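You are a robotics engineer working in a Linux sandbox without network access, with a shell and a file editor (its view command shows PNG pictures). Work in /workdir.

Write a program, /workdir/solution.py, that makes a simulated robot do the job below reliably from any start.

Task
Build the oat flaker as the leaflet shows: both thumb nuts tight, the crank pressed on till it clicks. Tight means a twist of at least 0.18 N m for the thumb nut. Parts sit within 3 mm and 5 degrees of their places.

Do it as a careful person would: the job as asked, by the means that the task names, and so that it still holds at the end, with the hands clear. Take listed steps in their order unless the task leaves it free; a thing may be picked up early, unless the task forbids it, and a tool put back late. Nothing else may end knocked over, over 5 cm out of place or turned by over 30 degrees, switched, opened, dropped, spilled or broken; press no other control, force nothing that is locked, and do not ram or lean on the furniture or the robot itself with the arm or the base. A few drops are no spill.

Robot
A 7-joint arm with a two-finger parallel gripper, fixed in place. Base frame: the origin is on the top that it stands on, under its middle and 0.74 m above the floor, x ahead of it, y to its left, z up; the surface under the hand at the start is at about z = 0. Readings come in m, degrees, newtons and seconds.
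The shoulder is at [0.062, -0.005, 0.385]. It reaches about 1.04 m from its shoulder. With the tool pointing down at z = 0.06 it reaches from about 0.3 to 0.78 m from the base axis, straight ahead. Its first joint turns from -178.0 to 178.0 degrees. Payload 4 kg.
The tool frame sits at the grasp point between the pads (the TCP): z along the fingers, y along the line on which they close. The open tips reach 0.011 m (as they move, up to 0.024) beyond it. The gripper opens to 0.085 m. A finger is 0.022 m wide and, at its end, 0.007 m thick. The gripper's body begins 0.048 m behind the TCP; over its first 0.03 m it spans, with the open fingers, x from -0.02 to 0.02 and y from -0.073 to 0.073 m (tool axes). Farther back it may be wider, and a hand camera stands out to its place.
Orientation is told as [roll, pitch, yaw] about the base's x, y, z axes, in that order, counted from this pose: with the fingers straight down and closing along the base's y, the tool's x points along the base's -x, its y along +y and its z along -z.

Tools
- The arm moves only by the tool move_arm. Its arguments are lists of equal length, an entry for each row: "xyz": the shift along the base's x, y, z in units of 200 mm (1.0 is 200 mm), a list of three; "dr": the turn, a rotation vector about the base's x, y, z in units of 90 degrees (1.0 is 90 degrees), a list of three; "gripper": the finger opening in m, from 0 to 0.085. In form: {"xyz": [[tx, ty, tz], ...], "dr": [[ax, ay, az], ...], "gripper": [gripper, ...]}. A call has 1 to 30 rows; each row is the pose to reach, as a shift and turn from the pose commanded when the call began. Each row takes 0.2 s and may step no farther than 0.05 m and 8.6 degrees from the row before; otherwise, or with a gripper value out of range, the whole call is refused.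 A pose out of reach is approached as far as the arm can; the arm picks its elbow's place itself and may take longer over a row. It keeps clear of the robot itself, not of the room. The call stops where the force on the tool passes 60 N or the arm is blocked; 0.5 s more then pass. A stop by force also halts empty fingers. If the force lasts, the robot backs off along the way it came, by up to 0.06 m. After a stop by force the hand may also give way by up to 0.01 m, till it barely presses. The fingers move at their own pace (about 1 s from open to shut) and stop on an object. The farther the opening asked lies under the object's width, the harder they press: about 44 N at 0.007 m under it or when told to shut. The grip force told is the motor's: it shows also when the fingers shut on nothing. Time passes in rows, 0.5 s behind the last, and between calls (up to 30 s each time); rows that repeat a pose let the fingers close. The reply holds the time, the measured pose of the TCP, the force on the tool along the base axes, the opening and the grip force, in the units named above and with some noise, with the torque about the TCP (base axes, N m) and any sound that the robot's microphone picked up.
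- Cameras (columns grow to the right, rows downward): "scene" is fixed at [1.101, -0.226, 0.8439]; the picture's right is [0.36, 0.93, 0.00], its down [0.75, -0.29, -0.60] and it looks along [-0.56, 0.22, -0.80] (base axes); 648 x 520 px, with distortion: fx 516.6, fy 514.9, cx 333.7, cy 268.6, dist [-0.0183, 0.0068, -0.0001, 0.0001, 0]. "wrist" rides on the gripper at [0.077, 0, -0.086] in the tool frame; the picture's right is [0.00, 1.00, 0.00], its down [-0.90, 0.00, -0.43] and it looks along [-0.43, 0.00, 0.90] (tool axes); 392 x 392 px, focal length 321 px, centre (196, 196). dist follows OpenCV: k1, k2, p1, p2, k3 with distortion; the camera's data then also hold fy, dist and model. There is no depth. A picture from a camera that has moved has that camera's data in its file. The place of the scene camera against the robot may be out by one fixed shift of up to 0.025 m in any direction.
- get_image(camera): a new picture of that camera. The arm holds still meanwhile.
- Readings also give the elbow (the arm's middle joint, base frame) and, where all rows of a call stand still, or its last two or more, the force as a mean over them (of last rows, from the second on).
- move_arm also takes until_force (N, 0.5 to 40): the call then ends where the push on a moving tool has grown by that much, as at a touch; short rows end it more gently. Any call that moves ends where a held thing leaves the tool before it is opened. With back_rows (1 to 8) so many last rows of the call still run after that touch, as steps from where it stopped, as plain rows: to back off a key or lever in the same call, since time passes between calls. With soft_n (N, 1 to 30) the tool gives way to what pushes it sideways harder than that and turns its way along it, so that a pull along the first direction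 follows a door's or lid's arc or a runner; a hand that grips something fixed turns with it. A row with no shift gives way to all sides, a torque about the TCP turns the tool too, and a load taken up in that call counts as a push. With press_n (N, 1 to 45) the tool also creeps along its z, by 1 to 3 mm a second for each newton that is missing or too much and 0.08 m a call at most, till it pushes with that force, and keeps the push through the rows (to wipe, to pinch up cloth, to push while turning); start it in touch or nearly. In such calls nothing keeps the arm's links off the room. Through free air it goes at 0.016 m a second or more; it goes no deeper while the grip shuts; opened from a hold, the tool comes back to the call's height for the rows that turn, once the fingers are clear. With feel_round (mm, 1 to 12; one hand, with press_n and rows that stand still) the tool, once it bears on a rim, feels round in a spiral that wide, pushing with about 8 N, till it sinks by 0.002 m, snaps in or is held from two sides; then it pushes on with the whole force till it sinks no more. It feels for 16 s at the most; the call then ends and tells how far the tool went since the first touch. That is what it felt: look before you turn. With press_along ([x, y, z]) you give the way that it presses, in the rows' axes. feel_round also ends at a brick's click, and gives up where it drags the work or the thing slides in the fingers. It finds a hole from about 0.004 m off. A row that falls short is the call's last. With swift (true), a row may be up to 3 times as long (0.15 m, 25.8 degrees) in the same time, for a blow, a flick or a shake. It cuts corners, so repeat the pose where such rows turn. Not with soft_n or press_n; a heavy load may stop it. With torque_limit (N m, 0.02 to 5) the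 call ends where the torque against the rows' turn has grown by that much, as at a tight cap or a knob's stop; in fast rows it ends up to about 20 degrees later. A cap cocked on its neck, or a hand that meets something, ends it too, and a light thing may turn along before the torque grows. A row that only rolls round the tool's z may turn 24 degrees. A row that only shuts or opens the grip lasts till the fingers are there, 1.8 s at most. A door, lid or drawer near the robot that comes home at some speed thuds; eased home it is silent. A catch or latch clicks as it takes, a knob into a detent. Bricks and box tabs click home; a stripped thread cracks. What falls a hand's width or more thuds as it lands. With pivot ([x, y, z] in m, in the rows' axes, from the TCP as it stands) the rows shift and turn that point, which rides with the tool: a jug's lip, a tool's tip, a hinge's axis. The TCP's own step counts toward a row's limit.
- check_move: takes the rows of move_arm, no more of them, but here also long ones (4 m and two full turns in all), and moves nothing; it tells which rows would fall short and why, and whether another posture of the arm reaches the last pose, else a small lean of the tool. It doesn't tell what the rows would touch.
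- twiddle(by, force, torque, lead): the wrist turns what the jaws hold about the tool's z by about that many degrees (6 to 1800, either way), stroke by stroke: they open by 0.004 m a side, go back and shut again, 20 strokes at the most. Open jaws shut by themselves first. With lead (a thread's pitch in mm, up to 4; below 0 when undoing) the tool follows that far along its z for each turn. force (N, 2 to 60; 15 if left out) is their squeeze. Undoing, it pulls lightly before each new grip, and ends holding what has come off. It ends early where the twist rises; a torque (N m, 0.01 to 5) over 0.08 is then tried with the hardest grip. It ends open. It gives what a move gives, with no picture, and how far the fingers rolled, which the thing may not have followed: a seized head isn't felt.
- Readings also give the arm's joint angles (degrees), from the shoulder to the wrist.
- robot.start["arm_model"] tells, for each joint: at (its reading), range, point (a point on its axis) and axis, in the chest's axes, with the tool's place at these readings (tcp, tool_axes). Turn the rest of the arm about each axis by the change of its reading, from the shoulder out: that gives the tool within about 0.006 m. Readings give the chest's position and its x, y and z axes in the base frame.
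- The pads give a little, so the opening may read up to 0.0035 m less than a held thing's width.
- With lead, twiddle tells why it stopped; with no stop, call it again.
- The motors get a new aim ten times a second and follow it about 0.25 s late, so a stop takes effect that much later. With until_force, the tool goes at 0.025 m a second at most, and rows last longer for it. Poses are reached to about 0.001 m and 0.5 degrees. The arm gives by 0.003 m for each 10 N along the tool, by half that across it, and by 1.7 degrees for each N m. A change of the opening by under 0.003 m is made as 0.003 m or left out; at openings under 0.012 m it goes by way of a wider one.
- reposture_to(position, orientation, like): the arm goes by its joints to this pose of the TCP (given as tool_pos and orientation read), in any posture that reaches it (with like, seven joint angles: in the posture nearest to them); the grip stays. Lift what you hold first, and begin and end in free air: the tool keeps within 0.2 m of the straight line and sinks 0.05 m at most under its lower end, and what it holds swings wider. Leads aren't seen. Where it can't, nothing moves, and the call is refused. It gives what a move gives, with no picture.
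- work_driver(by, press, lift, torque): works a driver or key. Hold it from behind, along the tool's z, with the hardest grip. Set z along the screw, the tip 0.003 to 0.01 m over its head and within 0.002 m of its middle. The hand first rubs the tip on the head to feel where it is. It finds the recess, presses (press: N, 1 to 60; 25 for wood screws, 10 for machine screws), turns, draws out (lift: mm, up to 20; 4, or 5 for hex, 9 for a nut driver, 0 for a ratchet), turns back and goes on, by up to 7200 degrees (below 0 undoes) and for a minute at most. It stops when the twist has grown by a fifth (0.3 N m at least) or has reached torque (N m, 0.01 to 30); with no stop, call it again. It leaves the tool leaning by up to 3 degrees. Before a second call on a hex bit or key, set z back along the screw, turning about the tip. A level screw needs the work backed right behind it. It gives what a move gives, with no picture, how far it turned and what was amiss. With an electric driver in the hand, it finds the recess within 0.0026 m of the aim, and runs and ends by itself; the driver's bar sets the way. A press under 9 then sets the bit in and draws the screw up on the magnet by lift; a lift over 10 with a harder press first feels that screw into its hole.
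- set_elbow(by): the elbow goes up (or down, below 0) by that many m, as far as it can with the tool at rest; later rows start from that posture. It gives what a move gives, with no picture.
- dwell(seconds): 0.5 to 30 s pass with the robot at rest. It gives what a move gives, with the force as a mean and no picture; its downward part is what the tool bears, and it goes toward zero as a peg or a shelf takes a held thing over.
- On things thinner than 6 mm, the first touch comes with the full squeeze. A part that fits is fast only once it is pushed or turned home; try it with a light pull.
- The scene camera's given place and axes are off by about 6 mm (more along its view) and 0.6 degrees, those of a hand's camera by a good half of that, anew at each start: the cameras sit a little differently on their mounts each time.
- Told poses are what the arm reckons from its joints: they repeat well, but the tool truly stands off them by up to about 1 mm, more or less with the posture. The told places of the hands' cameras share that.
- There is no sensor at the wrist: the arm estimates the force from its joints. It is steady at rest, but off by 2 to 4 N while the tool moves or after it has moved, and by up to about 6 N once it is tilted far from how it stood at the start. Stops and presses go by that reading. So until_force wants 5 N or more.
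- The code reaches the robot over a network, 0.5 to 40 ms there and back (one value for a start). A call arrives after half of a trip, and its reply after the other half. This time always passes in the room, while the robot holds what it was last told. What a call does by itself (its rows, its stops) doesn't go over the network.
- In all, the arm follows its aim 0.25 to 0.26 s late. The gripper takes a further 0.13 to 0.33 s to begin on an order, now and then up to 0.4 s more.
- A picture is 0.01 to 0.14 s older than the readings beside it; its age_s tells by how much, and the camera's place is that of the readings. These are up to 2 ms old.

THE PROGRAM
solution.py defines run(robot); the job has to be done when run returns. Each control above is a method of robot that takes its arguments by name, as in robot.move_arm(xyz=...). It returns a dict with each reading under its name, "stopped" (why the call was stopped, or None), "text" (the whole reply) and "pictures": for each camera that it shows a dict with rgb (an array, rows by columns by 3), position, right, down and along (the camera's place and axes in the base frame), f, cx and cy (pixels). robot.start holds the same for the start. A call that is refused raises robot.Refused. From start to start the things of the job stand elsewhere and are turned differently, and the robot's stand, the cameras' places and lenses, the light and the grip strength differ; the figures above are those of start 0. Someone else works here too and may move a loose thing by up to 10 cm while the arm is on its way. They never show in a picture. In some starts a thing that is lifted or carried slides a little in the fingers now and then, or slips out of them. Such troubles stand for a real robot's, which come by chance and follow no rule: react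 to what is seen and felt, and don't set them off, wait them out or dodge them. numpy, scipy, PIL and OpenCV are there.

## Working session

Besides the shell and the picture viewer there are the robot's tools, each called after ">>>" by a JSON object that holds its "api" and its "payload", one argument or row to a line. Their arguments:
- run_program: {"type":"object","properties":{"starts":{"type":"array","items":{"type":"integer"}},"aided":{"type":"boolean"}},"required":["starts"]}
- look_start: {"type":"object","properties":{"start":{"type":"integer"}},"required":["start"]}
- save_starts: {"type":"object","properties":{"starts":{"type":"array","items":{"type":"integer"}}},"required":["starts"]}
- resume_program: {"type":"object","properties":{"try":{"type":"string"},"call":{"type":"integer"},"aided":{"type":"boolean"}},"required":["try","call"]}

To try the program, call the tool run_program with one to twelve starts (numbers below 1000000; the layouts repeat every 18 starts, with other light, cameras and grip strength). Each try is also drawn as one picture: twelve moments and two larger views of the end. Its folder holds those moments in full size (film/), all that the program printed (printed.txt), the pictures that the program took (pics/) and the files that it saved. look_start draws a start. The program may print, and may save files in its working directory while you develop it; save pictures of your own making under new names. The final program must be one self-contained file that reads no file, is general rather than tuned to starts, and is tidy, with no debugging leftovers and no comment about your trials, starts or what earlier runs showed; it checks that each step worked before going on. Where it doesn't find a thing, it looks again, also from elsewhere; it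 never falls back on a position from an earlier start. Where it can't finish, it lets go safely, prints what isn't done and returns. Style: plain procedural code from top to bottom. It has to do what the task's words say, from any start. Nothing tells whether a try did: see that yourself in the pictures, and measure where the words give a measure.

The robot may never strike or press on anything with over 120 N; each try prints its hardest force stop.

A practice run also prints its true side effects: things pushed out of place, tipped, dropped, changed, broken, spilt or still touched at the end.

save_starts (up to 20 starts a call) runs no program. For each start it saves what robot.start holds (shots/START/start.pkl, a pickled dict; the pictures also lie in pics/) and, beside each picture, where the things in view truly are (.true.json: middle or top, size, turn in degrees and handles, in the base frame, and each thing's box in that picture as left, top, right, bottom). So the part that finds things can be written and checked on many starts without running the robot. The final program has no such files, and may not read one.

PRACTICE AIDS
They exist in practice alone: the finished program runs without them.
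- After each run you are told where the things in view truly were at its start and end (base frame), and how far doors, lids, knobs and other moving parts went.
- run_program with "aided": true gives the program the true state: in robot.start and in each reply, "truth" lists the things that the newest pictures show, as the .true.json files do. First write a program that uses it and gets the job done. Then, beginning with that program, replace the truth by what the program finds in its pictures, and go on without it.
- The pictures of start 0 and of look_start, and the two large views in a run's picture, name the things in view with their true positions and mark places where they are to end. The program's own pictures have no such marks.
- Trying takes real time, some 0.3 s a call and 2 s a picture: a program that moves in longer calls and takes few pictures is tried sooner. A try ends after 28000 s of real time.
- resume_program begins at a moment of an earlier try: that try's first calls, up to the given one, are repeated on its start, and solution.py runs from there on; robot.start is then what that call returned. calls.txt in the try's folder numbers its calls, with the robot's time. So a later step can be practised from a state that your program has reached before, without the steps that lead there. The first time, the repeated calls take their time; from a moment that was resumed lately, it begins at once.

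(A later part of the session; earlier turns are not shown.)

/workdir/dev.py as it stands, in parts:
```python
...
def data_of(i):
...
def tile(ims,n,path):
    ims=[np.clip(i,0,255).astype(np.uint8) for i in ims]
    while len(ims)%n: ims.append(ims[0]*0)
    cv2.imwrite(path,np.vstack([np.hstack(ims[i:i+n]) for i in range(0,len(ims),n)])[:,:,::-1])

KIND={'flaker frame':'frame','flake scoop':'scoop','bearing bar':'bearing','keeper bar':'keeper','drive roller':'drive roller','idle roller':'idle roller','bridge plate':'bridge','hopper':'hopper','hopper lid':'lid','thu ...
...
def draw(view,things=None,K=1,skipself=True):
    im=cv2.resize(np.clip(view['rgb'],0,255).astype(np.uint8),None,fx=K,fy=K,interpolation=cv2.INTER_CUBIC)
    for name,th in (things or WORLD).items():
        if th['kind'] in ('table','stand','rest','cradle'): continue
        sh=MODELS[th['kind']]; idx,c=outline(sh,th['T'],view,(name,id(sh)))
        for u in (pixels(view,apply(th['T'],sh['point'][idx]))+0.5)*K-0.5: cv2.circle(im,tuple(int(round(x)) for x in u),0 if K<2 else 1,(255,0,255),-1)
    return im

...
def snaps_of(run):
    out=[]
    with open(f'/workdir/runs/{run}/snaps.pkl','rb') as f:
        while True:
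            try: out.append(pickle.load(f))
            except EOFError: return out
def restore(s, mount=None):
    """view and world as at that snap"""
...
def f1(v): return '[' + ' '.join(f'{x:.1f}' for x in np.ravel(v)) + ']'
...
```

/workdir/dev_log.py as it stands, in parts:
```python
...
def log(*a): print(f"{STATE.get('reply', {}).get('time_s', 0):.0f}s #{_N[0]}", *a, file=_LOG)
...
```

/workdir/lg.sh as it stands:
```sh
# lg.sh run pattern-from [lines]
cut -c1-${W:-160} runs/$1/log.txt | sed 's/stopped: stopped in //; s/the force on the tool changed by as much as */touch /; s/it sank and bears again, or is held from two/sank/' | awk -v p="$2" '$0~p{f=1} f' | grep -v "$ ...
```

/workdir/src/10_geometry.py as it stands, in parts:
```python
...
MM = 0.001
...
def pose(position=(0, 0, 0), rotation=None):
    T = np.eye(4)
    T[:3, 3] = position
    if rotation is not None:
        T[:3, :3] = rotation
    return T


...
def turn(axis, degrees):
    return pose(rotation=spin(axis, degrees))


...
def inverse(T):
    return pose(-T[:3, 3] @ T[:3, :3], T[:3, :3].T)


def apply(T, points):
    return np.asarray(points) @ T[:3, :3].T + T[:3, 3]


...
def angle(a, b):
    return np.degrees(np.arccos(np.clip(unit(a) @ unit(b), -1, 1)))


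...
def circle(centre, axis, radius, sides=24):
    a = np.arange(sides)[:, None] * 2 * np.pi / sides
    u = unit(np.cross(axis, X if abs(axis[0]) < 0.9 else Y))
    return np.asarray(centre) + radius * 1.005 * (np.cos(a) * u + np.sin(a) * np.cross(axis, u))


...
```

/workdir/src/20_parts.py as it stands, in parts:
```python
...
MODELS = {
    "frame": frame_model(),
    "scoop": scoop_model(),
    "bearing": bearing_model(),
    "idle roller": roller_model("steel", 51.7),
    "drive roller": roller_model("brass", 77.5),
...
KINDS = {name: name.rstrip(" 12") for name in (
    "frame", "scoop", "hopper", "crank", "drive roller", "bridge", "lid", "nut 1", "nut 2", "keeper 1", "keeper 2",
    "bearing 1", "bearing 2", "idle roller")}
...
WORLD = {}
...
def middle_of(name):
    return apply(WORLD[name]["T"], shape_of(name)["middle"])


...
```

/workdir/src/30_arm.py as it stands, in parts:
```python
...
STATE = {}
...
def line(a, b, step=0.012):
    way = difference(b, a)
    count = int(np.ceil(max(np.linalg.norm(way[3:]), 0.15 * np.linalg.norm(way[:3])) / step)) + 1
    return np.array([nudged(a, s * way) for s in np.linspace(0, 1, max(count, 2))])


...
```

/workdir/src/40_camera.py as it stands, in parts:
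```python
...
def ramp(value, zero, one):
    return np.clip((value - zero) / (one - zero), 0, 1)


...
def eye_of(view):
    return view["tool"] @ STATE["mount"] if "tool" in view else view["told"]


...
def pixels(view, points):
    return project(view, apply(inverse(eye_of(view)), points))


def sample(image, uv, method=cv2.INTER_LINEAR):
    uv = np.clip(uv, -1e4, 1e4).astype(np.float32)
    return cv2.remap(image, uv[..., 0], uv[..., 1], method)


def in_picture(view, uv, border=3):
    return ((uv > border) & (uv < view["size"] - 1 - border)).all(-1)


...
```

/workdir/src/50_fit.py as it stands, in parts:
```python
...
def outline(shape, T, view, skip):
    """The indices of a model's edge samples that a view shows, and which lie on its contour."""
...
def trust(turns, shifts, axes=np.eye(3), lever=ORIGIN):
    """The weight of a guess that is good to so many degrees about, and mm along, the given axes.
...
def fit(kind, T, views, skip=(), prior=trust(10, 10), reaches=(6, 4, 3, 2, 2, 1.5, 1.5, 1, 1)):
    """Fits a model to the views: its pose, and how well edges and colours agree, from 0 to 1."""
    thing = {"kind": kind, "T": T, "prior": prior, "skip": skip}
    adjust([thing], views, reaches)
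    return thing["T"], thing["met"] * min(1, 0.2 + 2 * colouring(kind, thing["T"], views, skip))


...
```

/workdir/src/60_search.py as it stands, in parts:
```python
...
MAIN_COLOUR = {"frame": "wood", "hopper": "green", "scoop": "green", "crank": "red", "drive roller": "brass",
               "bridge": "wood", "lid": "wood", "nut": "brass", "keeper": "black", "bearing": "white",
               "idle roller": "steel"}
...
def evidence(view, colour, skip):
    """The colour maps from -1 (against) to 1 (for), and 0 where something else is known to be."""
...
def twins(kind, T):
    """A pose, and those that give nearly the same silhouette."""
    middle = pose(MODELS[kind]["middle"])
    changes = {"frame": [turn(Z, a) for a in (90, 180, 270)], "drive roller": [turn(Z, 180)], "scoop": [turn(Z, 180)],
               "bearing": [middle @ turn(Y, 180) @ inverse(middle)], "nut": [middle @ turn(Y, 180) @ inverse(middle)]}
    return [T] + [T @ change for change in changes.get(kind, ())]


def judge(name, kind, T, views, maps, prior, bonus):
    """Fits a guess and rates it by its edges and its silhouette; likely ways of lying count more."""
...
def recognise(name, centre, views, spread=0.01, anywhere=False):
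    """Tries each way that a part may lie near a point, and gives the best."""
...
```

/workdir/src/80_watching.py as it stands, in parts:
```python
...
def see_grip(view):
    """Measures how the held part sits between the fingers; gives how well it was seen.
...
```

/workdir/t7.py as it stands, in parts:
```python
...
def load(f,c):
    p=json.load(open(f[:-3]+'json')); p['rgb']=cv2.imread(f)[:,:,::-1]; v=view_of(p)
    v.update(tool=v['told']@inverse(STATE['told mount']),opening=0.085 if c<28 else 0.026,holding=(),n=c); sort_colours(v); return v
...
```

View /workdir/tmp/rooms.jpg

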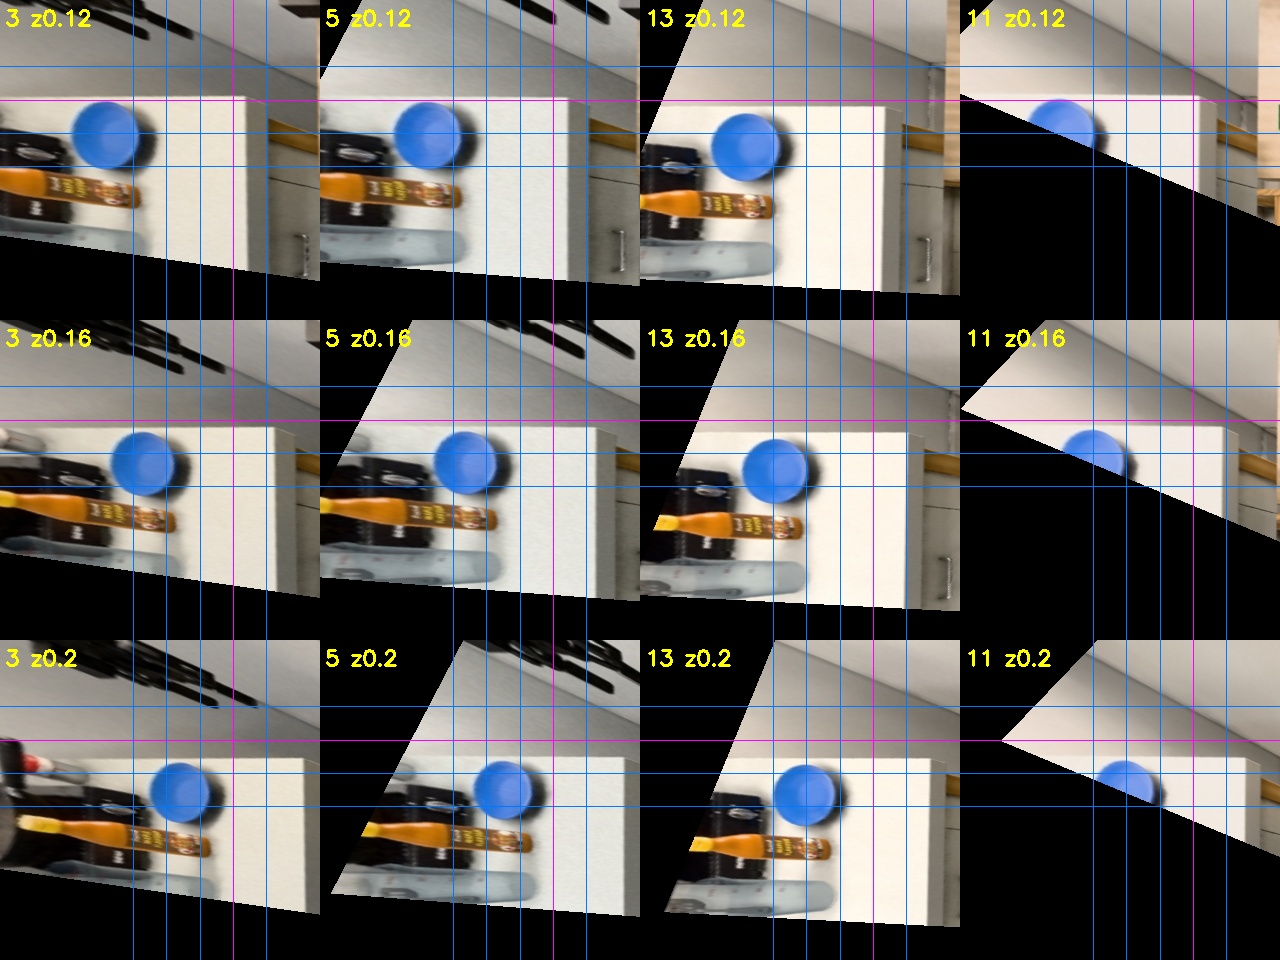

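```bash
cd /workdir && python - <<'EOF'
exec(open('dev.py').read())
S=snaps_of('024_start5'); ims=[]
B=None
sel=[]
for s in S:
    if 'leaflet' not in s['world']: continue
    B=s['world']['board']['T']
    if apply(inverse(B),s['world']['leaflet']['T'][:3,3])[1]<0: B=B@turn(Z,180)
    v=restore(s) if s['n']>196 else None
    if v is None: continue
    if in_picture(v,pixels(v,apply(B,(-0.57,-0.02,0.12))),30) and apply(inverse(eye_of(v)),apply(B,(-0.57,-0.02,0.12)))[2]>0: sel.append((s['n'],v))
print([n for n,_ in sel])
for z in (0.12,0.16):
  for n,v in sel[:4]:
    us,vs=np.meshgrid(np.arange(-0.84,-0.36,0.0015),np.arange(0.2,-0.28,-0.0015))
    g=apply(B,np.dstack([us,vs,0*us+z])); uv=pixels(v,g); im=np.ascontiguousarray(sample(v['rgb'],uv)*in_picture(v,uv,0)[...,None])
    for u in (-0.8,-0.7,-0.6,-0.5): cv2.line(im,(int((u+.84)/0.0015),0),(int((u+.84)/0.0015),320),(255,0,255) if u==-0.6 else (0,120,255),1)
    for w in (0.1,0,-0.1,-0.2): cv2.line(im,(0,int((0.2-w)/0.0015)),(320,int((0.2-w)/0.0015)),(255,0,255) if w==0 else (0,120,255),1)
    cv2.putText(im,f'{n} z{z}',(5,25),0,0.7,(255,0,0),2); ims.append(im[:320,:320])
tile(ims,len(sel[:4]),'tmp/rooms.jpg')
EOF
```

```text
[219, 311, 313, 315, 321, 331, 349, 360, 368, 370]
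```

View /workdir/tmp/rooms.jpg

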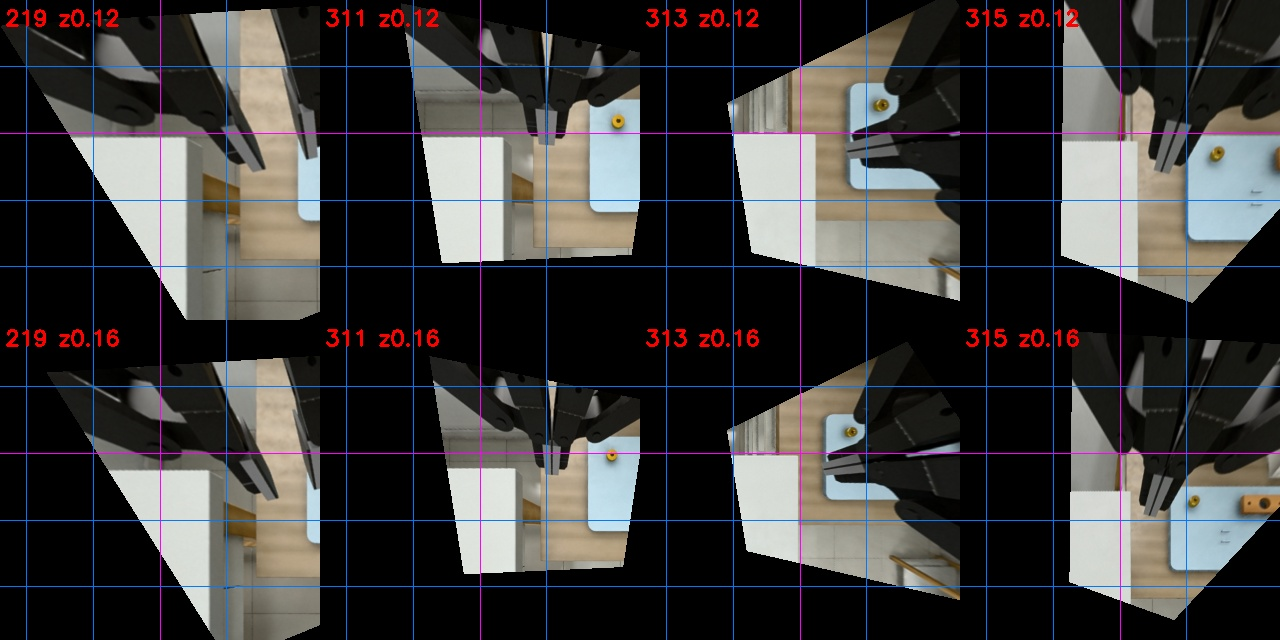

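```bash
cd /workdir
W=175 bash lg.sh 024_start4 "stock" 8; sed -n 24,32p runs/024_start16/calls.txt; for i in 4 9 12 15; do echo == $i; grep -v "True\|grip q\|feel left\|recognise\|plan \|twiddle\|INSTALL\|moved\|touch\|sank\|let_go\|changed by" runs/024_start$i/log.txt | cut -c1-150 | head -12; done; W=200 V="get_image\|let_go" bash lg.sh 024_start4 "INSTALL crank" 60 | tail -32
```

```text
46s #25 stock None mount turn[0.4 -0.4 0.1] shift[3.5 -4.4 -6.2] missing []
46s #25 INSTALL scoop
88s #29    feel left 0.7 F [-0.6 -0.2 -0.3]
92s #30    feel left 10.8 F [12.8 -7.5 -1.5]
106s #42    frame True turn[-0.4 -1.5 -0.5] shift[0.3 -0.5 -0.2] ERR[0.5 -0.1 -0.1] tilt 2/2
106s #42   measure_frame True
111s #46    recognise scoop q=0.93 ('[271.6 -188.1 31.8]', 'up [0.3 -0.0 10.0]')
111s #46   locate scoop True turn[-0.1 0.0 0.1] shift[-2.4 2.1 -0.1] ERR[-0.4 -0.1 -0.2] tilt 2/0
24 71.0 s move_arm
25 74.8 s reposture_to
26 75.7 s move_arm
27 79.2 s move_arm
28 82.2 s move_arm
29 82.9 s move_arm
30 83.8 s move_arm
31 84.9 s reposture_to
32 87.6 s reposture_to
== 4
46s #25 stock None mount turn[0.4 -0.4 0.1] shift[3.5 -4.4 -6.2] missing []
120s #49   take scoop False w 0.0159 F 0.2
1143s #451    move_arm stopped: None F [-2.0, 0.8, 0.3] w 0.02 {'heard': 'snap'}
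== 9
41s #24 stock None mount turn[-0.1 -0.0 -0.3] shift[-3.1 -2.1 2.9] missing []
== 12
42s #24 stock None mount turn[0.2 0.0 -0.3] shift[-0.1 3.4 -1.1] missing []
186s #86   take bearing 1 False w 0.03 F 0.2
220s #99    travel failed
220s #99   set_down False
234s #107   put_aside None
307s #141    travel failed
307s #141   bring_to_seat False
319s #148   put_aside None
328s #153   locate_frame None
353s #166    travel failed
353s #166   bring_to_seat False
366s #174   put_aside None
== 15
6s #5    travel failed
6s #5    travel failed
44s #23 stock None mount turn[-0.1 -0.1 0.1] shift[2.1 -0.3 -4.7] missing []
417s #215   take keeper 2 False w 0.0299 F 0.1
1180s #453    move_arm stopped: None F [2.7, -1.7, -0.9] w 0.0201 {'heard': 'snap'}
1046s #412 INSTALL crank
1054s #416    recognise crank q=0.87 ('[755.4 405.3 24.0]', 'up [0.0 10.0 0.0]')
1054s #416   locate crank True turn[-2.9 4.7 -0.5] shift[-2.1 0.8 1.7] ERR[-0.6 0.3 0.0] tilt 90/90
1054s #416   plan crank cost 15.9 x2 w20 G[-1.5 20.4 -0.0] dir[2.6 -9.7 0.0] tilts 15,15 open 34 21s
1088s #422    feel left 0.5 F [-0.2 -1.2 -0.3]
1090s #425    grip q=0.78 turn[0.0 -0.0 0.0] shift[0.7 -0.1 -0.0] ERR[-0.3 -0.7 -0.3] tilt 89/90
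1090s #425   take crank True w 0.02 F 41.1
1094s #427    grip q=0.83 turn[0.0 -0.0 0.0] shift[0.0 -0.1 -0.0] ERR[-0.3 -0.7 -0.1] tilt 90/91
1098s #429    feel left 1.1 F [-0.1 -1.6 0.6]
1101s #431   set_down True
1106s #435    recognise crank q=0.91 ('[564.4 240.5 24.5]', 'up [0.0 10.0 -0.0]')
1106s #435   locate crank True turn[-0.0 0.0 0.3] shift[-1.2 -0.1 -0.0] ERR[-0.6 -0.5 0.5] tilt 90/90
1106s #435   plan crank cost 11.4 x1 w20 G[7.5 20.9 -0.0] dir[-2.6 -9.7 0.0] tilts 15,20 open 34 13s
1126s #439    feel left 0.5 F [-1.1 -1.2 -0.9]
1129s #442    grip q=0.56 turn[0.0 0.0 0.0] shift[0.6 -0.1 0.0] ERR[0.1 -0.6 0.1] tilt 90/90
1129s #442   take crank True w 0.02 F 41.2
1139s #445    grip q=0.67 turn[0.0 0.0 0.0] shift[-0.0 -0.1 -0.0] ERR[0.9 -0.3 -0.2] tilt 88/89
1139s #445    frame True turn[-0.0 0.0 -0.3] shift[-1.7 1.6 0.1] ERR[-1.5 -0.9 0.2] tilt 2/2
1142s #448    feel left 0.7 F [-0.6 -1.2 -1.3]
1142s #449    grip q=0.59 turn[0.0 0.0 0.0] shift[0.0 -0.1 -0.0] ERR[1.0 -0.3 -0.9] tilt 88/89
1142s #449    frame True turn[0.0 -0.0 0.1] shift[0.4 -0.2 -0.0] ERR[-1.1 -0.7 0.2] tilt 2/2
1143s #451    move_arm stopped: None F [-2.0, 0.8, 0.3] w 0.02 {'heard': 'snap'}
1145s #451    feel left 1.0 F [-2.0 0.8 0.3]
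1145s #451   bring_to_seat True
1145s #452    move_arm row 5: touch F [-2.0, -0.1, 0.2] w 0.02 {}
1147s #452    feel left 8.8 F [-2.0 -0.1 0.2]
1148s #453   press_on True
1155s #459    frame True turn[0.0 0.0 0.1] shift[1.0 -0.3 -0.0] ERR[-0.1 -0.3 0.3] tilt 2/2
1155s #459   check_seat crank True turn[0.0 0.0 0.0] shift[1.0 0.0 0.0] seen turn[1.0 0.3 -0.1] shift[1.0 -0.5 0.9] ERR[-1.6 0.4 0.8] tilt 89/88
1155s #459 INSTALLED crank
1159s #460    feel left 0.8 F [-1.0 -1.1 -2.8]
```

```bash
cd /workdir && cat > t20.py <<'EOF'
exec(open('dev.py').read())
S=snaps_of('024_start16'); ss=[s for s in S if 358<s['n']<=362]; print([s['n'] for s in ss])
vs=[restore(s) for s in ss]; name='nut 2'; T0=WORLD[name]['T']; print(f1(1e3*middle_of(name)),T0[2,2])
maps=[evidence(v,'brass',(name,)) for v in vs]; ims=[]
for T in twins('nut',T0):
    r=judge(name,'nut',T,vs,maps,trust((0.2,0.2,10),(10,10,0.3)),0.1); print(r['quality'],r['T'][2,2],f1(1e3*apply(r['T'],MODELS['nut']['middle'])),fit('nut',T,vs,(name,),trust((0.2,0.2,10),(10,10,0.3)))[1])
    for v in vs:
        im=draw(v,{name:dict(kind='nut',T=r['T'])},4); c=((pixels(v,middle_of(name))+0.5)*4).astype(int); ims.append(im[c[1]-150:c[1]+150,c[0]-150:c[0]+150])
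def crop(run,n):
    s=[s for s in snaps_of(run) if s['n']==n][0]; v=restore(s); h=STATE['held']; T=v['tool']@h['grip']; before=T; see_grip(v); T=v['tool']@h['grip']
    im=cv2.resize(np.clip(v['rgb'],0,255).astype(np.uint8),None,fx=2,fy=2,interpolation=cv2.INTER_CUBIC); sh=MODELS[h['kind']]
    im=(255*(im/255.)**0.6).astype(np.uint8)
    for TT,col in ((before,(0,255,0)),(T,(255,0,255))):
        idx,_=outline(sh,TT,v,(id(sh),))
        for u in (pixels(v,apply(TT,sh['point'][idx]))+0.5)*2-0.5: cv2.circle(im,tuple(int(round(x)) for x in u),1,col,-1)
    c=((pixels(v,apply(before,sh['middle']))+0.5)*2).astype(int).clip(150,634); return im[c[1]-150:c[1]+150,c[0]-150:c[0]+150]
ims+=[crop('024_start3',377),crop('024_start5',281),crop('024_start13',372),crop('024_start16',377)]
tile(ims,4,'tmp/a.jpg')
EOF
python t20.py
```

```text
[360, 362]
[246.0 369.7 20.6] -0.9999934392605184
0.9048219392207626 -0.9999934837960806 [246.9 368.7 20.7] 0.7482380502605533
0.8779097271023804 0.9999932414335703 [247.4 368.1 20.4] 0.807060640841349
```

View /workdir/tmp/a.jpg

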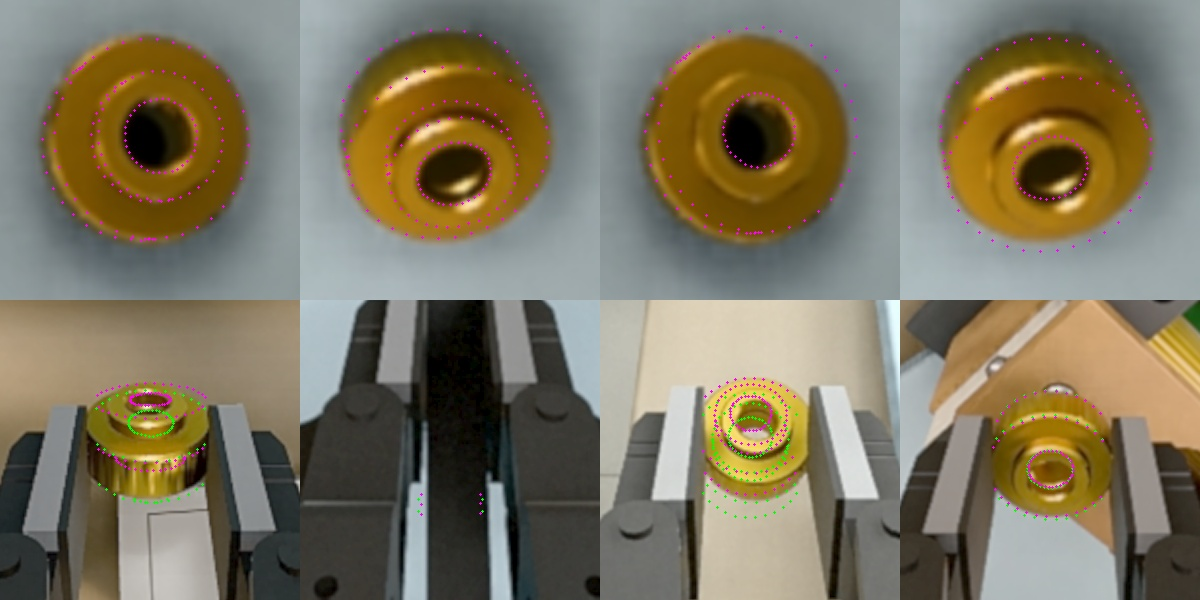

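```bash
cd /workdir
cat > mkset.py <<'EOF'
exec(open('dev.py').read())
import re
cases=[]
def slim(v): return {k:x for k,x in v.items() if k in('told','rgb','f','centre','size','tool','opening','holding')}
for run in sorted(glob.glob('runs/024_*')+glob.glob('runs/017_*')+glob.glob('runs/02[5-9]_*')):
    run=os.path.basename(run)
    try: S={s['n']:s for s in snaps_of(run)}
    except Exception: continue
    for l in open(f'runs/{run}/log.txt'):
        m=re.match(r'\d+s #(\d+)   locate (nut \d|bearing \d) True .*ERR\[(.*)\] tilt (\d+)/(\d+)',l)
        if not m: continue
        n=int(m[1]); ns=[k for k in S if k<=n][-2:]; nxt=[k for k in S if k>n]
        if not nxt or m[2] not in S[nxt[0]]['world']: continue
        est=S[nxt[0]]['world'][m[2]]['T']; kind=KINDS[m[2]]
        true=apply(est,MODELS[kind]['middle'])-np.array(list(map(float,m[3].split())))*MM
        cases.append(dict(tag=f'{run}#{n}',name=m[2],snaps=[S[k] for k in ns],true=true,tilt=int(m[5])))
print(len(cases),[ (c['name'][0],c['tilt']) for c in cases]); pickle.dump(cases,open('tmp/cases.pkl','wb'))
EOF
python mkset.py
cat > t21.py <<'EOF'
exec(open('dev.py').read())
import sys
def explained(kind,T,views,skip,region):
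    shape=MODELS[kind]; out=[]
    for view,mask in zip(views,region):
        tone=16*np.sqrt(view['rgb']+10)
        g=np.linalg.norm(np.dstack([cv2.Sobel(tone,-1,1,0),cv2.Sobel(tone,-1,0,1)]),axis=2)/4
        idx,_=outline(shape,T,view,skip); img=np.ones((392*4,392*4),np.uint8)
        for a,b in zip(*[pixels(view,apply(T,shape['point'][idx]+s*MM*shape['tangent'][idx])) for s in(-1.1,1.1)]): cv2.line(img,tuple(np.round(a*4).astype(int).tolist()),tuple(np.round(b*4).astype(int).tolist()),0)
        d=cv2.distanceTransform(img,cv2.DIST_L2,3)[::4,::4]/4
        w=ramp(g,5,20)*mask; out.append((w*ramp(d,2.5,1)).sum()/w.sum())
    return np.mean(out)
def region(kind,Ts,views):
    out=[]
    for v in views:
        m=np.zeros((392,392),np.uint8)
        for T in Ts: cv2.fillConvexPoly(m,cv2.convexHull(np.round(pixels(v,apply(T,MODELS[kind]['corners']))).astype(np.int32)),1)
        out.append(cv2.dilate(m,np.ones((3,3))))
    return out
def cases():
    for c in pickle.load(open('tmp/cases.pkl','rb')):
        if c['name'][0]!=sys.argv[2]: continue
        vs=[restore(s) for s in c['snaps']]; yield c['tag'],c['name'],vs,c['true'],c['tilt']
    for i in range(18):
        d=data_of(i); m,W=pickle.load(open(f'tmp/w{i}.pkl','rb')); WORLD.update(W); STATE['mount']=m
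        for t,vs in d['close']:
            k=KIND[t['name']]
            if k[0]==sys.argv[2] and k in('nut','bearing') and (t['tilt']>5 or i%3==0):
                yield f'data{i}',min([n for n in KINDS if KINDS[n]==k],key=lambda n:np.linalg.norm(middle_of(n)-t['centre'])),vs,np.array(t['centre']),t['tilt']
if __name__=='__main__':
  for k,(tag,name,vs,true,tilt) in enumerate(cases()):
    if k%2!=int(sys.argv[1]): continue
    kind=KINDS[name]; WORLD.pop(name,None); r=recognise(name,true+0.002,vs,0.005)
    if r['T'] is None: print(tag,'none'); continue
    T=r['T']; maps=[evidence(v,MAIN_COLOUR[kind],(name,)) for v in vs]
    c=pose(Z*(8.9*MM if kind=='nut' and abs(T[2,2])<0.9 else MODELS[kind]['middle'][2]))
    rs=[judge(name,kind,G,vs,maps,trust((0.2,0.2,10),(10,10,0.3)),0) for G in (T,T@c@turn(Y,180)@inverse(c))]
    reg=region(kind,[x['T'] for x in rs],vs); row=[]
    for x in rs:
        e=np.linalg.norm(apply(x['T'],MODELS[kind]['middle'])-true)*1e3; ti=angle(x['T'][:3,2],Z)
        row.append((e+abs(ti-tilt)/10,f"e{e:.1f} t{ti:.0f} q{x['quality']:.2f} x{explained(kind,x['T'],vs,(name,),reg):.2f}",x['quality'],explained(kind,x['T'],vs,(name,),reg)))
    wrong=row[0][0]>row[1][0]; row.sort()
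    print(f'{tag:18s} {tilt:3d}',row[0][1],'|',row[1][1],f'dq {row[0][2]-row[1][2]:+.2f} dx {row[0][3]-row[1][3]:+.2f}','WRONG'*int(wrong),flush=True)
EOF
(timeout 550 python t21.py 0 n > tmp/o1 2>&1 & timeout 550 python t21.py 1 n > tmp/o2 2>&1; wait); cat tmp/o1 tmp/o2 | sort -k2 -n
```

```text
57 [('b', 0), ('b', 90), ('b', 90), ('b', 90), ('b', 90), ('b', 90), ('b', 90), ('b', 0), ('b', 0), ('b', 90), ('b', 90), ('b', 90), ('b', 90), ('b', 90), ('b', 90), ('b', 90), ('n', 0), ('n', 0), ('n', 180), ('b', 0), ('b', 0), ('b', 0), ('n', 38), ('n', 180), ('b', 0), ('b', 0), ('n', 0), ('n', 0), ('b', 0), ('b', 0), ('n', 0), ('n', 180), ('n', 180), ('n', 179), ('b', 0), ('b', 90), ('b', 90), ('b', 90), ('n', 0), ('n', 90), ('n', 90), ('n', 90), ('n', 90), ('n', 90), ('n', 90), ('n', 90), ('b', 0), ('b', 0), ('n', 0), ('n', 0), ('b', 14), ('b', 0), ('b', 0), ('b', 0), ('n', 0), ('n', 0), ('n', 0)]
                                                                                       ~~~~~~~~~^^^
                                     ~~~~~~~~~^^^^^^^^^
                     ~~~^^^^^^^^^^^^^^^^^^^^^^^^^^^^^^^^^^^^^^^^^^^^^^^^^^^^^^^^^^^^^^^^^^^^^^^^^^^^^^^^^^^^^^^^^
                 ~~~~~^^^^^^
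    for k,(tag,name,vs,true,tilt) in enumerate(cases()):
    return apply(WORLD[name]["T"], shape_of(name)["middle"])
    yield f'data{i}',min([n for n in KINDS if KINDS[n]==k],key=lambda n:np.linalg.norm(middle_of(n)-t['centre'])),vs,np.array(t['centre']),t['tilt']
    yield f'data{i}',min([n for n in KINDS if KINDS[n]==k],key=lambda n:np.linalg.norm(middle_of(n)-t['centre'])),vs,np.array(t['centre']),t['tilt']
  File "/workdir/src/20_parts.py", line 92, in middle_of
  File "/workdir/t21.py", line 29, in <lambda>
  File "/workdir/t21.py", line 29, in cases
  File "/workdir/t21.py", line 31, in <module>
024_start12#449      0 e0.7 t0 q0.98 x0.59 | e1.5 t180 q0.72 x0.56 dq +0.26 dx +0.03 
024_start12#489      0 e1.4 t0 q0.99 x0.61 | e2.2 t180 q0.67 x0.55 dq +0.32 dx +0.06 
024_start15#280      0 e0.7 t0 q0.98 x0.56 | e1.6 t180 q0.63 x0.51 dq +0.35 dx +0.05 
024_start15#319      0 e0.9 t0 q0.97 x0.60 | e2.6 t180 q0.62 x0.56 dq +0.36 dx +0.04 
024_start16#301      0 e0.4 t0 q0.99 x0.63 | e1.9 t180 q0.64 x0.55 dq +0.35 dx +0.08 
024_start16#400 none
024_start3#327       0 e0.7 t0 q0.99 x0.66 | e2.6 t180 q0.68 x0.56 dq +0.30 dx +0.10 
024_start4#284       0 e0.9 t0 q0.97 x0.62 | e1.6 t180 q0.63 x0.52 dq +0.34 dx +0.10 
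024_start4#321       0 e0.6 t0 q0.99 x0.64 | e2.1 t180 q0.62 x0.56 dq +0.37 dx +0.09 
024_start9#268       0 e0.9 t0 q0.95 x0.57 | e0.3 t180 q0.59 x0.53 dq +0.36 dx +0.05 
024_start9#287       0 e1.2 t0 q0.97 x0.57 | e2.1 t180 q0.61 x0.50 dq +0.36 dx +0.08 
024_start9#326       0 e0.8 t0 q0.99 x0.61 | e2.5 t180 q0.57 x0.54 dq +0.41 dx +0.08 
KeyError: 'nut 1'
Traceback (most recent call last):
data0               35 e0.3 t28 q0.92 x0.72 | e3.8 t152 q0.67 x0.71 dq +0.25 dx +0.00 
024_start13#345     38 e1.9 t32 q0.78 x0.50 | e3.5 t148 q0.58 x0.50 dq +0.19 dx -0.00 
data13              39 e2.1 t39 q0.93 x0.63 | e4.0 t141 q0.66 x0.61 dq +0.27 dx +0.02 
024_start3#369      90 e1.0 t90 q0.75 x0.51 | e4.4 t90 q0.79 x0.48 dq -0.04 dx +0.03 WRONG
024_start3#389      90 e2.4 t90 q0.87 x0.50 | e5.4 t90 q0.81 x0.46 dq +0.06 dx +0.04 
024_start3#406      90 e1.2 t90 q0.71 x0.49 | e2.4 t90 q0.77 x0.46 dq -0.06 dx +0.03 WRONG
024_start3#426      90 e1.6 t90 q0.88 x0.52 | e1.7 t90 q0.71 x0.46 dq +0.17 dx +0.06 
024_start3#444      90 e1.0 t90 q0.68 x0.46 | e3.0 t90 q0.71 x0.42 dq -0.04 dx +0.04 WRONG
024_start3#462      90 e1.2 t90 q0.73 x0.48 | e2.3 t90 q0.84 x0.51 dq -0.11 dx -0.03 WRONG
024_start3#481      90 e1.1 t90 q0.74 x0.48 | e1.8 t90 q0.75 x0.47 dq -0.01 dx +0.00 WRONG
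data10              90 e0.7 t90 q0.90 x0.57 | e2.5 t90 q0.72 x0.55 dq +0.18 dx +0.03 
data11              90 e1.7 t90 q0.88 x0.55 | e5.0 t90 q0.79 x0.47 dq +0.09 dx +0.08 
data13              90 e0.6 t90 q0.89 x0.59 | e2.6 t90 q0.67 x0.58 dq +0.22 dx +0.01 
data3               90 e1.7 t90 q0.80 x0.63 | e5.2 t90 q0.86 x0.54 dq -0.06 dx +0.10 WRONG
data5               90 e2.0 t90 q0.87 x0.60 | e3.5 t90 q0.70 x0.53 dq +0.17 dx +0.07 
data6               90 e1.4 t90 q0.92 x0.52 | e2.7 t90 q0.71 x0.49 dq +0.21 dx +0.03 
data7               90 e2.0 t90 q0.92 x0.57 | e2.3 t90 q0.76 x0.51 dq +0.16 dx +0.05 
024_start12#533    180 e0.4 t180 q0.88 x0.68 | e1.3 t0 q0.78 x0.37 dq +0.10 dx +0.32 
024_start13#361    180 e0.3 t180 q0.94 x0.72 | e1.1 t0 q0.81 x0.40 dq +0.14 dx +0.32 
024_start16#342    180 e1.3 t180 q0.84 x0.63 | e5.3 t0 q0.74 x0.39 dq +0.10 dx +0.24 
024_start16#362    180 e1.0 t180 q0.88 x0.68 | e1.8 t0 q0.92 x0.44 dq -0.04 dx +0.24 WRONG
```

```bash
cd /workdir && sed -i 's/kind=KINDS\[name\]; WORLD.pop(name,None); r=/kind=KINDS[name]; WORLD[name]=dict(kind=kind,T=pose((0,0,-1))); r=/' t21.py && cat > t22.py <<'EOF'
import sys; sys.argv=['',0,'n']
exec(open('t21.py').read().split("if __name__")[0])
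ims=[]
for tag,name,vs,true,tilt in cases():
    if tag not in('024_start3#369','024_start3#406','024_start3#462','data3'): continue
    kind='nut'; WORLD[name]=dict(kind=kind,T=pose((0,0,-1))); T=recognise(name,true+0.002,vs,0.005)['T']; maps=[evidence(v,MAIN_COLOUR[kind],(name,)) for v in vs]
    c=pose(Z*8.9*MM); rs=[judge(name,kind,G,vs,maps,trust((0.2,0.2,10),(10,10,0.3)),0) for G in (T,T@c@turn(Y,180)@inverse(c))]
    for r in rs:
        for v in vs[-2:]:
            im=draw(v,{name:dict(kind='nut',T=r['T'])},4); c=((pixels(v,true)+0.5)*4).astype(int); ims.append(im[c[1]-150:c[1]+150,c[0]-150:c[0]+150])
tile(ims,4,'tmp/a.jpg')
EOF
python t22.py
```

```text
(no output)
```

View /workdir/tmp/a.jpg

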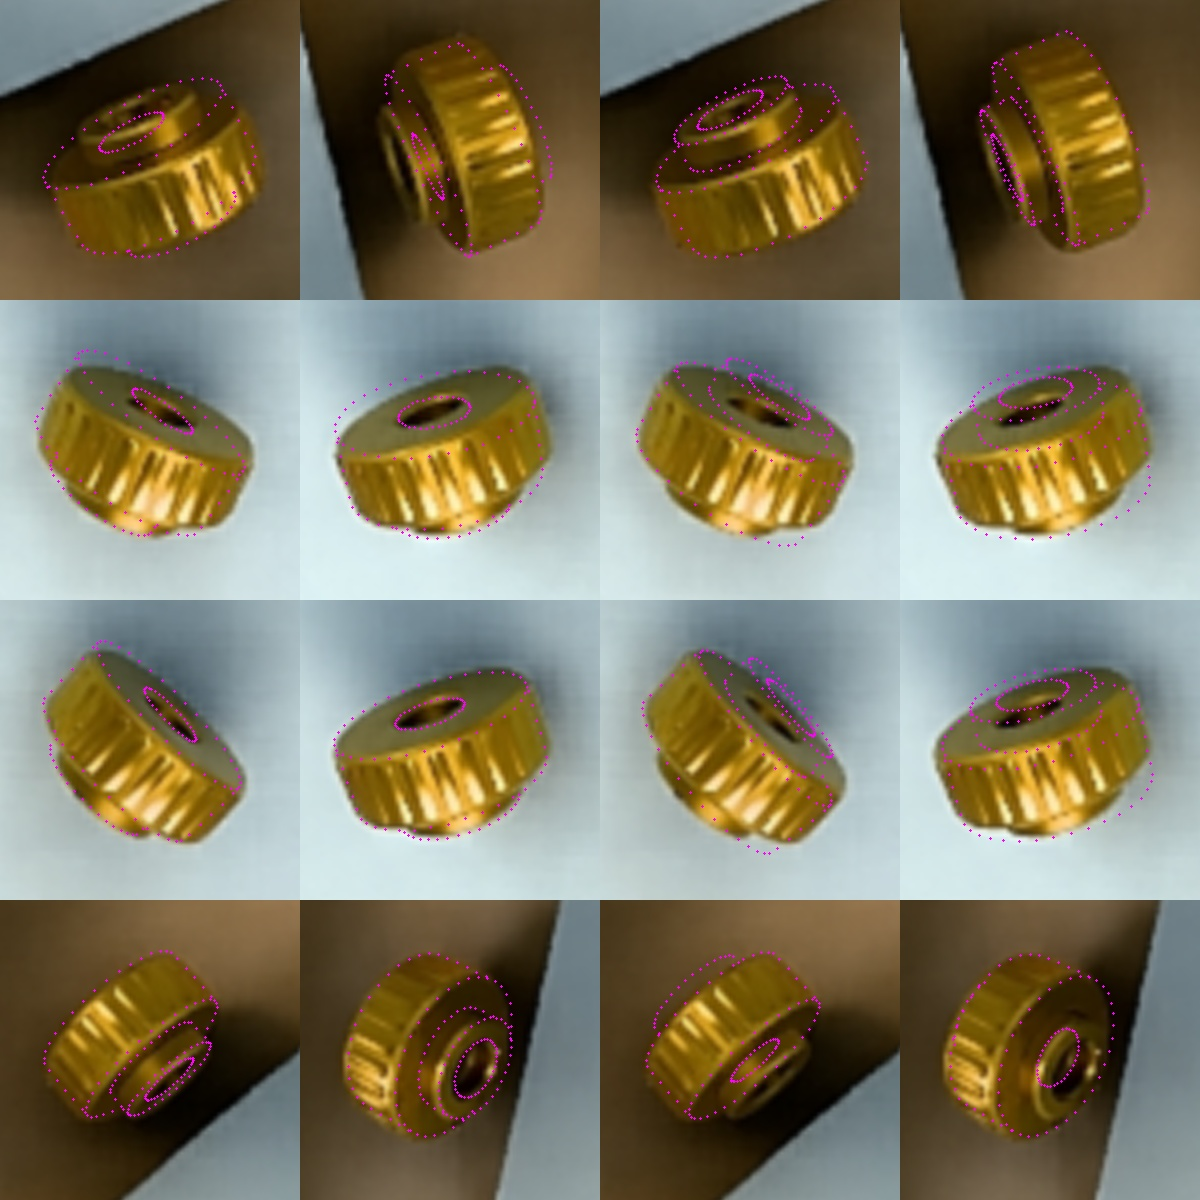

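```bash
cd /workdir && (timeout 570 python t21.py 0 b > tmp/o1 2>&1 & timeout 570 python t21.py 1 b > tmp/o2 2>&1; wait); cat tmp/o1 tmp/o2 | sort -k2 -n | cut -c1-110; python - <<'EOF'
exec(open('dev.py').read())
S=snaps_of('024_start12'); ims=[]
for n in (80,82,86,88,90):
    s=[x for x in S if x['n']>=n][0]; v=restore(s); ims.append(draw(v,{k:t for k,t in WORLD.items() if k=='bearing 1'},1)); print(s['n'])
tile(ims,3,'tmp/a.jpg')
EOF
```

```text
024_start0#79        0 e1.5 t0 q0.94 x0.70 | e1.5 t180 q0.87 x0.56 dq +0.07 dx +0.14 
024_start12#82       0 e0.7 t0 q0.94 x0.74 | e0.7 t180 q0.87 x0.59 dq +0.07 dx +0.14 
024_start12#90       0 e1.5 t0 q0.96 x0.50 | e1.5 t180 q0.83 x0.41 dq +0.13 dx +0.09 
024_start13#112      0 e0.6 t0 q1.01 x0.79 | e0.6 t180 q0.97 x0.64 dq +0.04 dx +0.15 
024_start13#136      0 e1.2 t0 q1.00 x0.69 | e1.2 t180 q0.89 x0.56 dq +0.11 dx +0.13 
024_start13#80       0 e1.0 t0 q1.01 x0.76 | e1.0 t180 q0.89 x0.62 dq +0.12 dx +0.14 
024_start15#59       0 e0.6 t0 q1.03 x0.75 | e0.6 t180 q0.90 x0.61 dq +0.12 dx +0.14 
024_start15#87       0 e0.8 t0 q0.94 x0.75 | e0.8 t180 q0.82 x0.61 dq +0.12 dx +0.14 
024_start16#125      0 e0.5 t0 q1.00 x0.75 | e0.5 t180 q0.82 x0.61 dq +0.18 dx +0.14 
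024_start16#94       0 e1.0 t0 q0.98 x0.76 | e1.1 t180 q0.88 x0.62 dq +0.10 dx +0.14 
024_start3#62        0 e1.3 t0 q0.96 x0.76 | e1.3 t180 q0.89 x0.62 dq +0.06 dx +0.15 
024_start4#112       0 e0.6 t0 q1.00 x0.76 | e0.6 t180 q0.86 x0.61 dq +0.14 dx +0.15 
024_start4#83        0 e0.9 t0 q0.91 x0.71 | e0.9 t180 q0.86 x0.59 dq +0.05 dx +0.11 
024_start5#89        0 e1.0 t0 q0.97 x0.74 | e0.9 t180 q0.87 x0.60 dq +0.10 dx +0.13 
024_start9#58        0 e1.4 t0 q0.97 x0.73 | e1.4 t180 q0.88 x0.61 dq +0.09 dx +0.12 
024_start9#88        0 e1.2 t0 q0.95 x0.73 | e1.2 t180 q0.83 x0.60 dq +0.12 dx +0.13 
024_start5#59       14 e0.8 t14 q0.96 x0.77 | e0.8 t166 q0.90 x0.65 dq +0.06 dx +0.12 
data5               14 e1.6 t14 q0.93 x0.77 | e1.5 t166 q0.86 x0.63 dq +0.07 dx +0.14 
data1               15 e0.8 t15 q0.90 x0.74 | e0.8 t165 q0.80 x0.61 dq +0.10 dx +0.13 
024_start0#107      90 e2.2 t90 q0.69 x0.64 | e2.2 t90 q0.72 x0.79 dq -0.02 dx -0.15 WRONG
024_start0#130      90 e1.9 t90 q0.78 x0.65 | e1.9 t90 q0.95 x0.79 dq -0.17 dx -0.15 WRONG
024_start0#134      90 e2.0 t90 q0.78 x0.67 | e2.0 t90 q0.96 x0.79 dq -0.19 dx -0.12 WRONG
024_start0#153      90 e1.8 t90 q0.96 x0.79 | e1.9 t90 q0.80 x0.64 dq +0.16 dx +0.14 
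024_start0#171      90 e1.3 t90 q0.78 x0.65 | e1.3 t90 q0.95 x0.80 dq -0.17 dx -0.15 WRONG
024_start0#190      90 e1.9 t90 q0.97 x0.81 | e1.9 t90 q0.78 x0.65 dq +0.18 dx +0.15 
024_start12#111     90 e0.9 t90 q0.96 x0.74 | e1.0 t90 q0.82 x0.64 dq +0.14 dx +0.10 
024_start12#131     90 e1.8 t90 q0.92 x0.75 | e1.8 t90 q0.95 x0.85 dq -0.03 dx -0.10 WRONG
024_start12#157     90 e1.3 t90 q0.96 x0.80 | e1.3 t90 q0.93 x0.72 dq +0.03 dx +0.07 
024_start12#183     90 e0.7 t90 q0.97 x0.80 | e0.7 t90 q0.93 x0.73 dq +0.04 dx +0.07 
024_start12#216     90 e1.3 t90 q0.95 x0.76 | e1.3 t90 q0.74 x0.66 dq +0.21 dx +0.11 
024_start12#239     90 e1.7 t90 q0.93 x0.74 | e1.7 t90 q0.95 x0.85 dq -0.02 dx -0.11 WRONG
024_start12#267     90 e1.5 t90 q0.94 x0.77 | e1.5 t90 q0.87 x0.64 dq +0.07 dx +0.13 
024_start3#117      90 e2.1 t90 q1.01 x0.85 | e2.1 t90 q0.85 x0.69 dq +0.16 dx +0.16 
024_start3#144      90 e1.8 t90 q0.92 x0.77 | e1.9 t90 q0.84 x0.64 dq +0.08 dx +0.13 
024_start3#94       90 e1.8 t90 q0.81 x0.76 | e1.9 t90 q0.82 x0.62 dq -0.02 dx +0.14 WRONG
data0               90 e35.1 t54 q0.50 x0.57 | e35.1 t126 q0.47 x0.54 dq +0.03 dx +0.02 
data12              90 e7.2 t90 q0.58 x0.49 | e7.4 t90 q0.66 x0.46 dq -0.08 dx +0.03 WRONG
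data3               90 e1.4 t90 q0.71 x0.61 | e1.4 t90 q0.90 x0.78 dq -0.19 dx -0.17 WRONG
80
82
86
88
90
```

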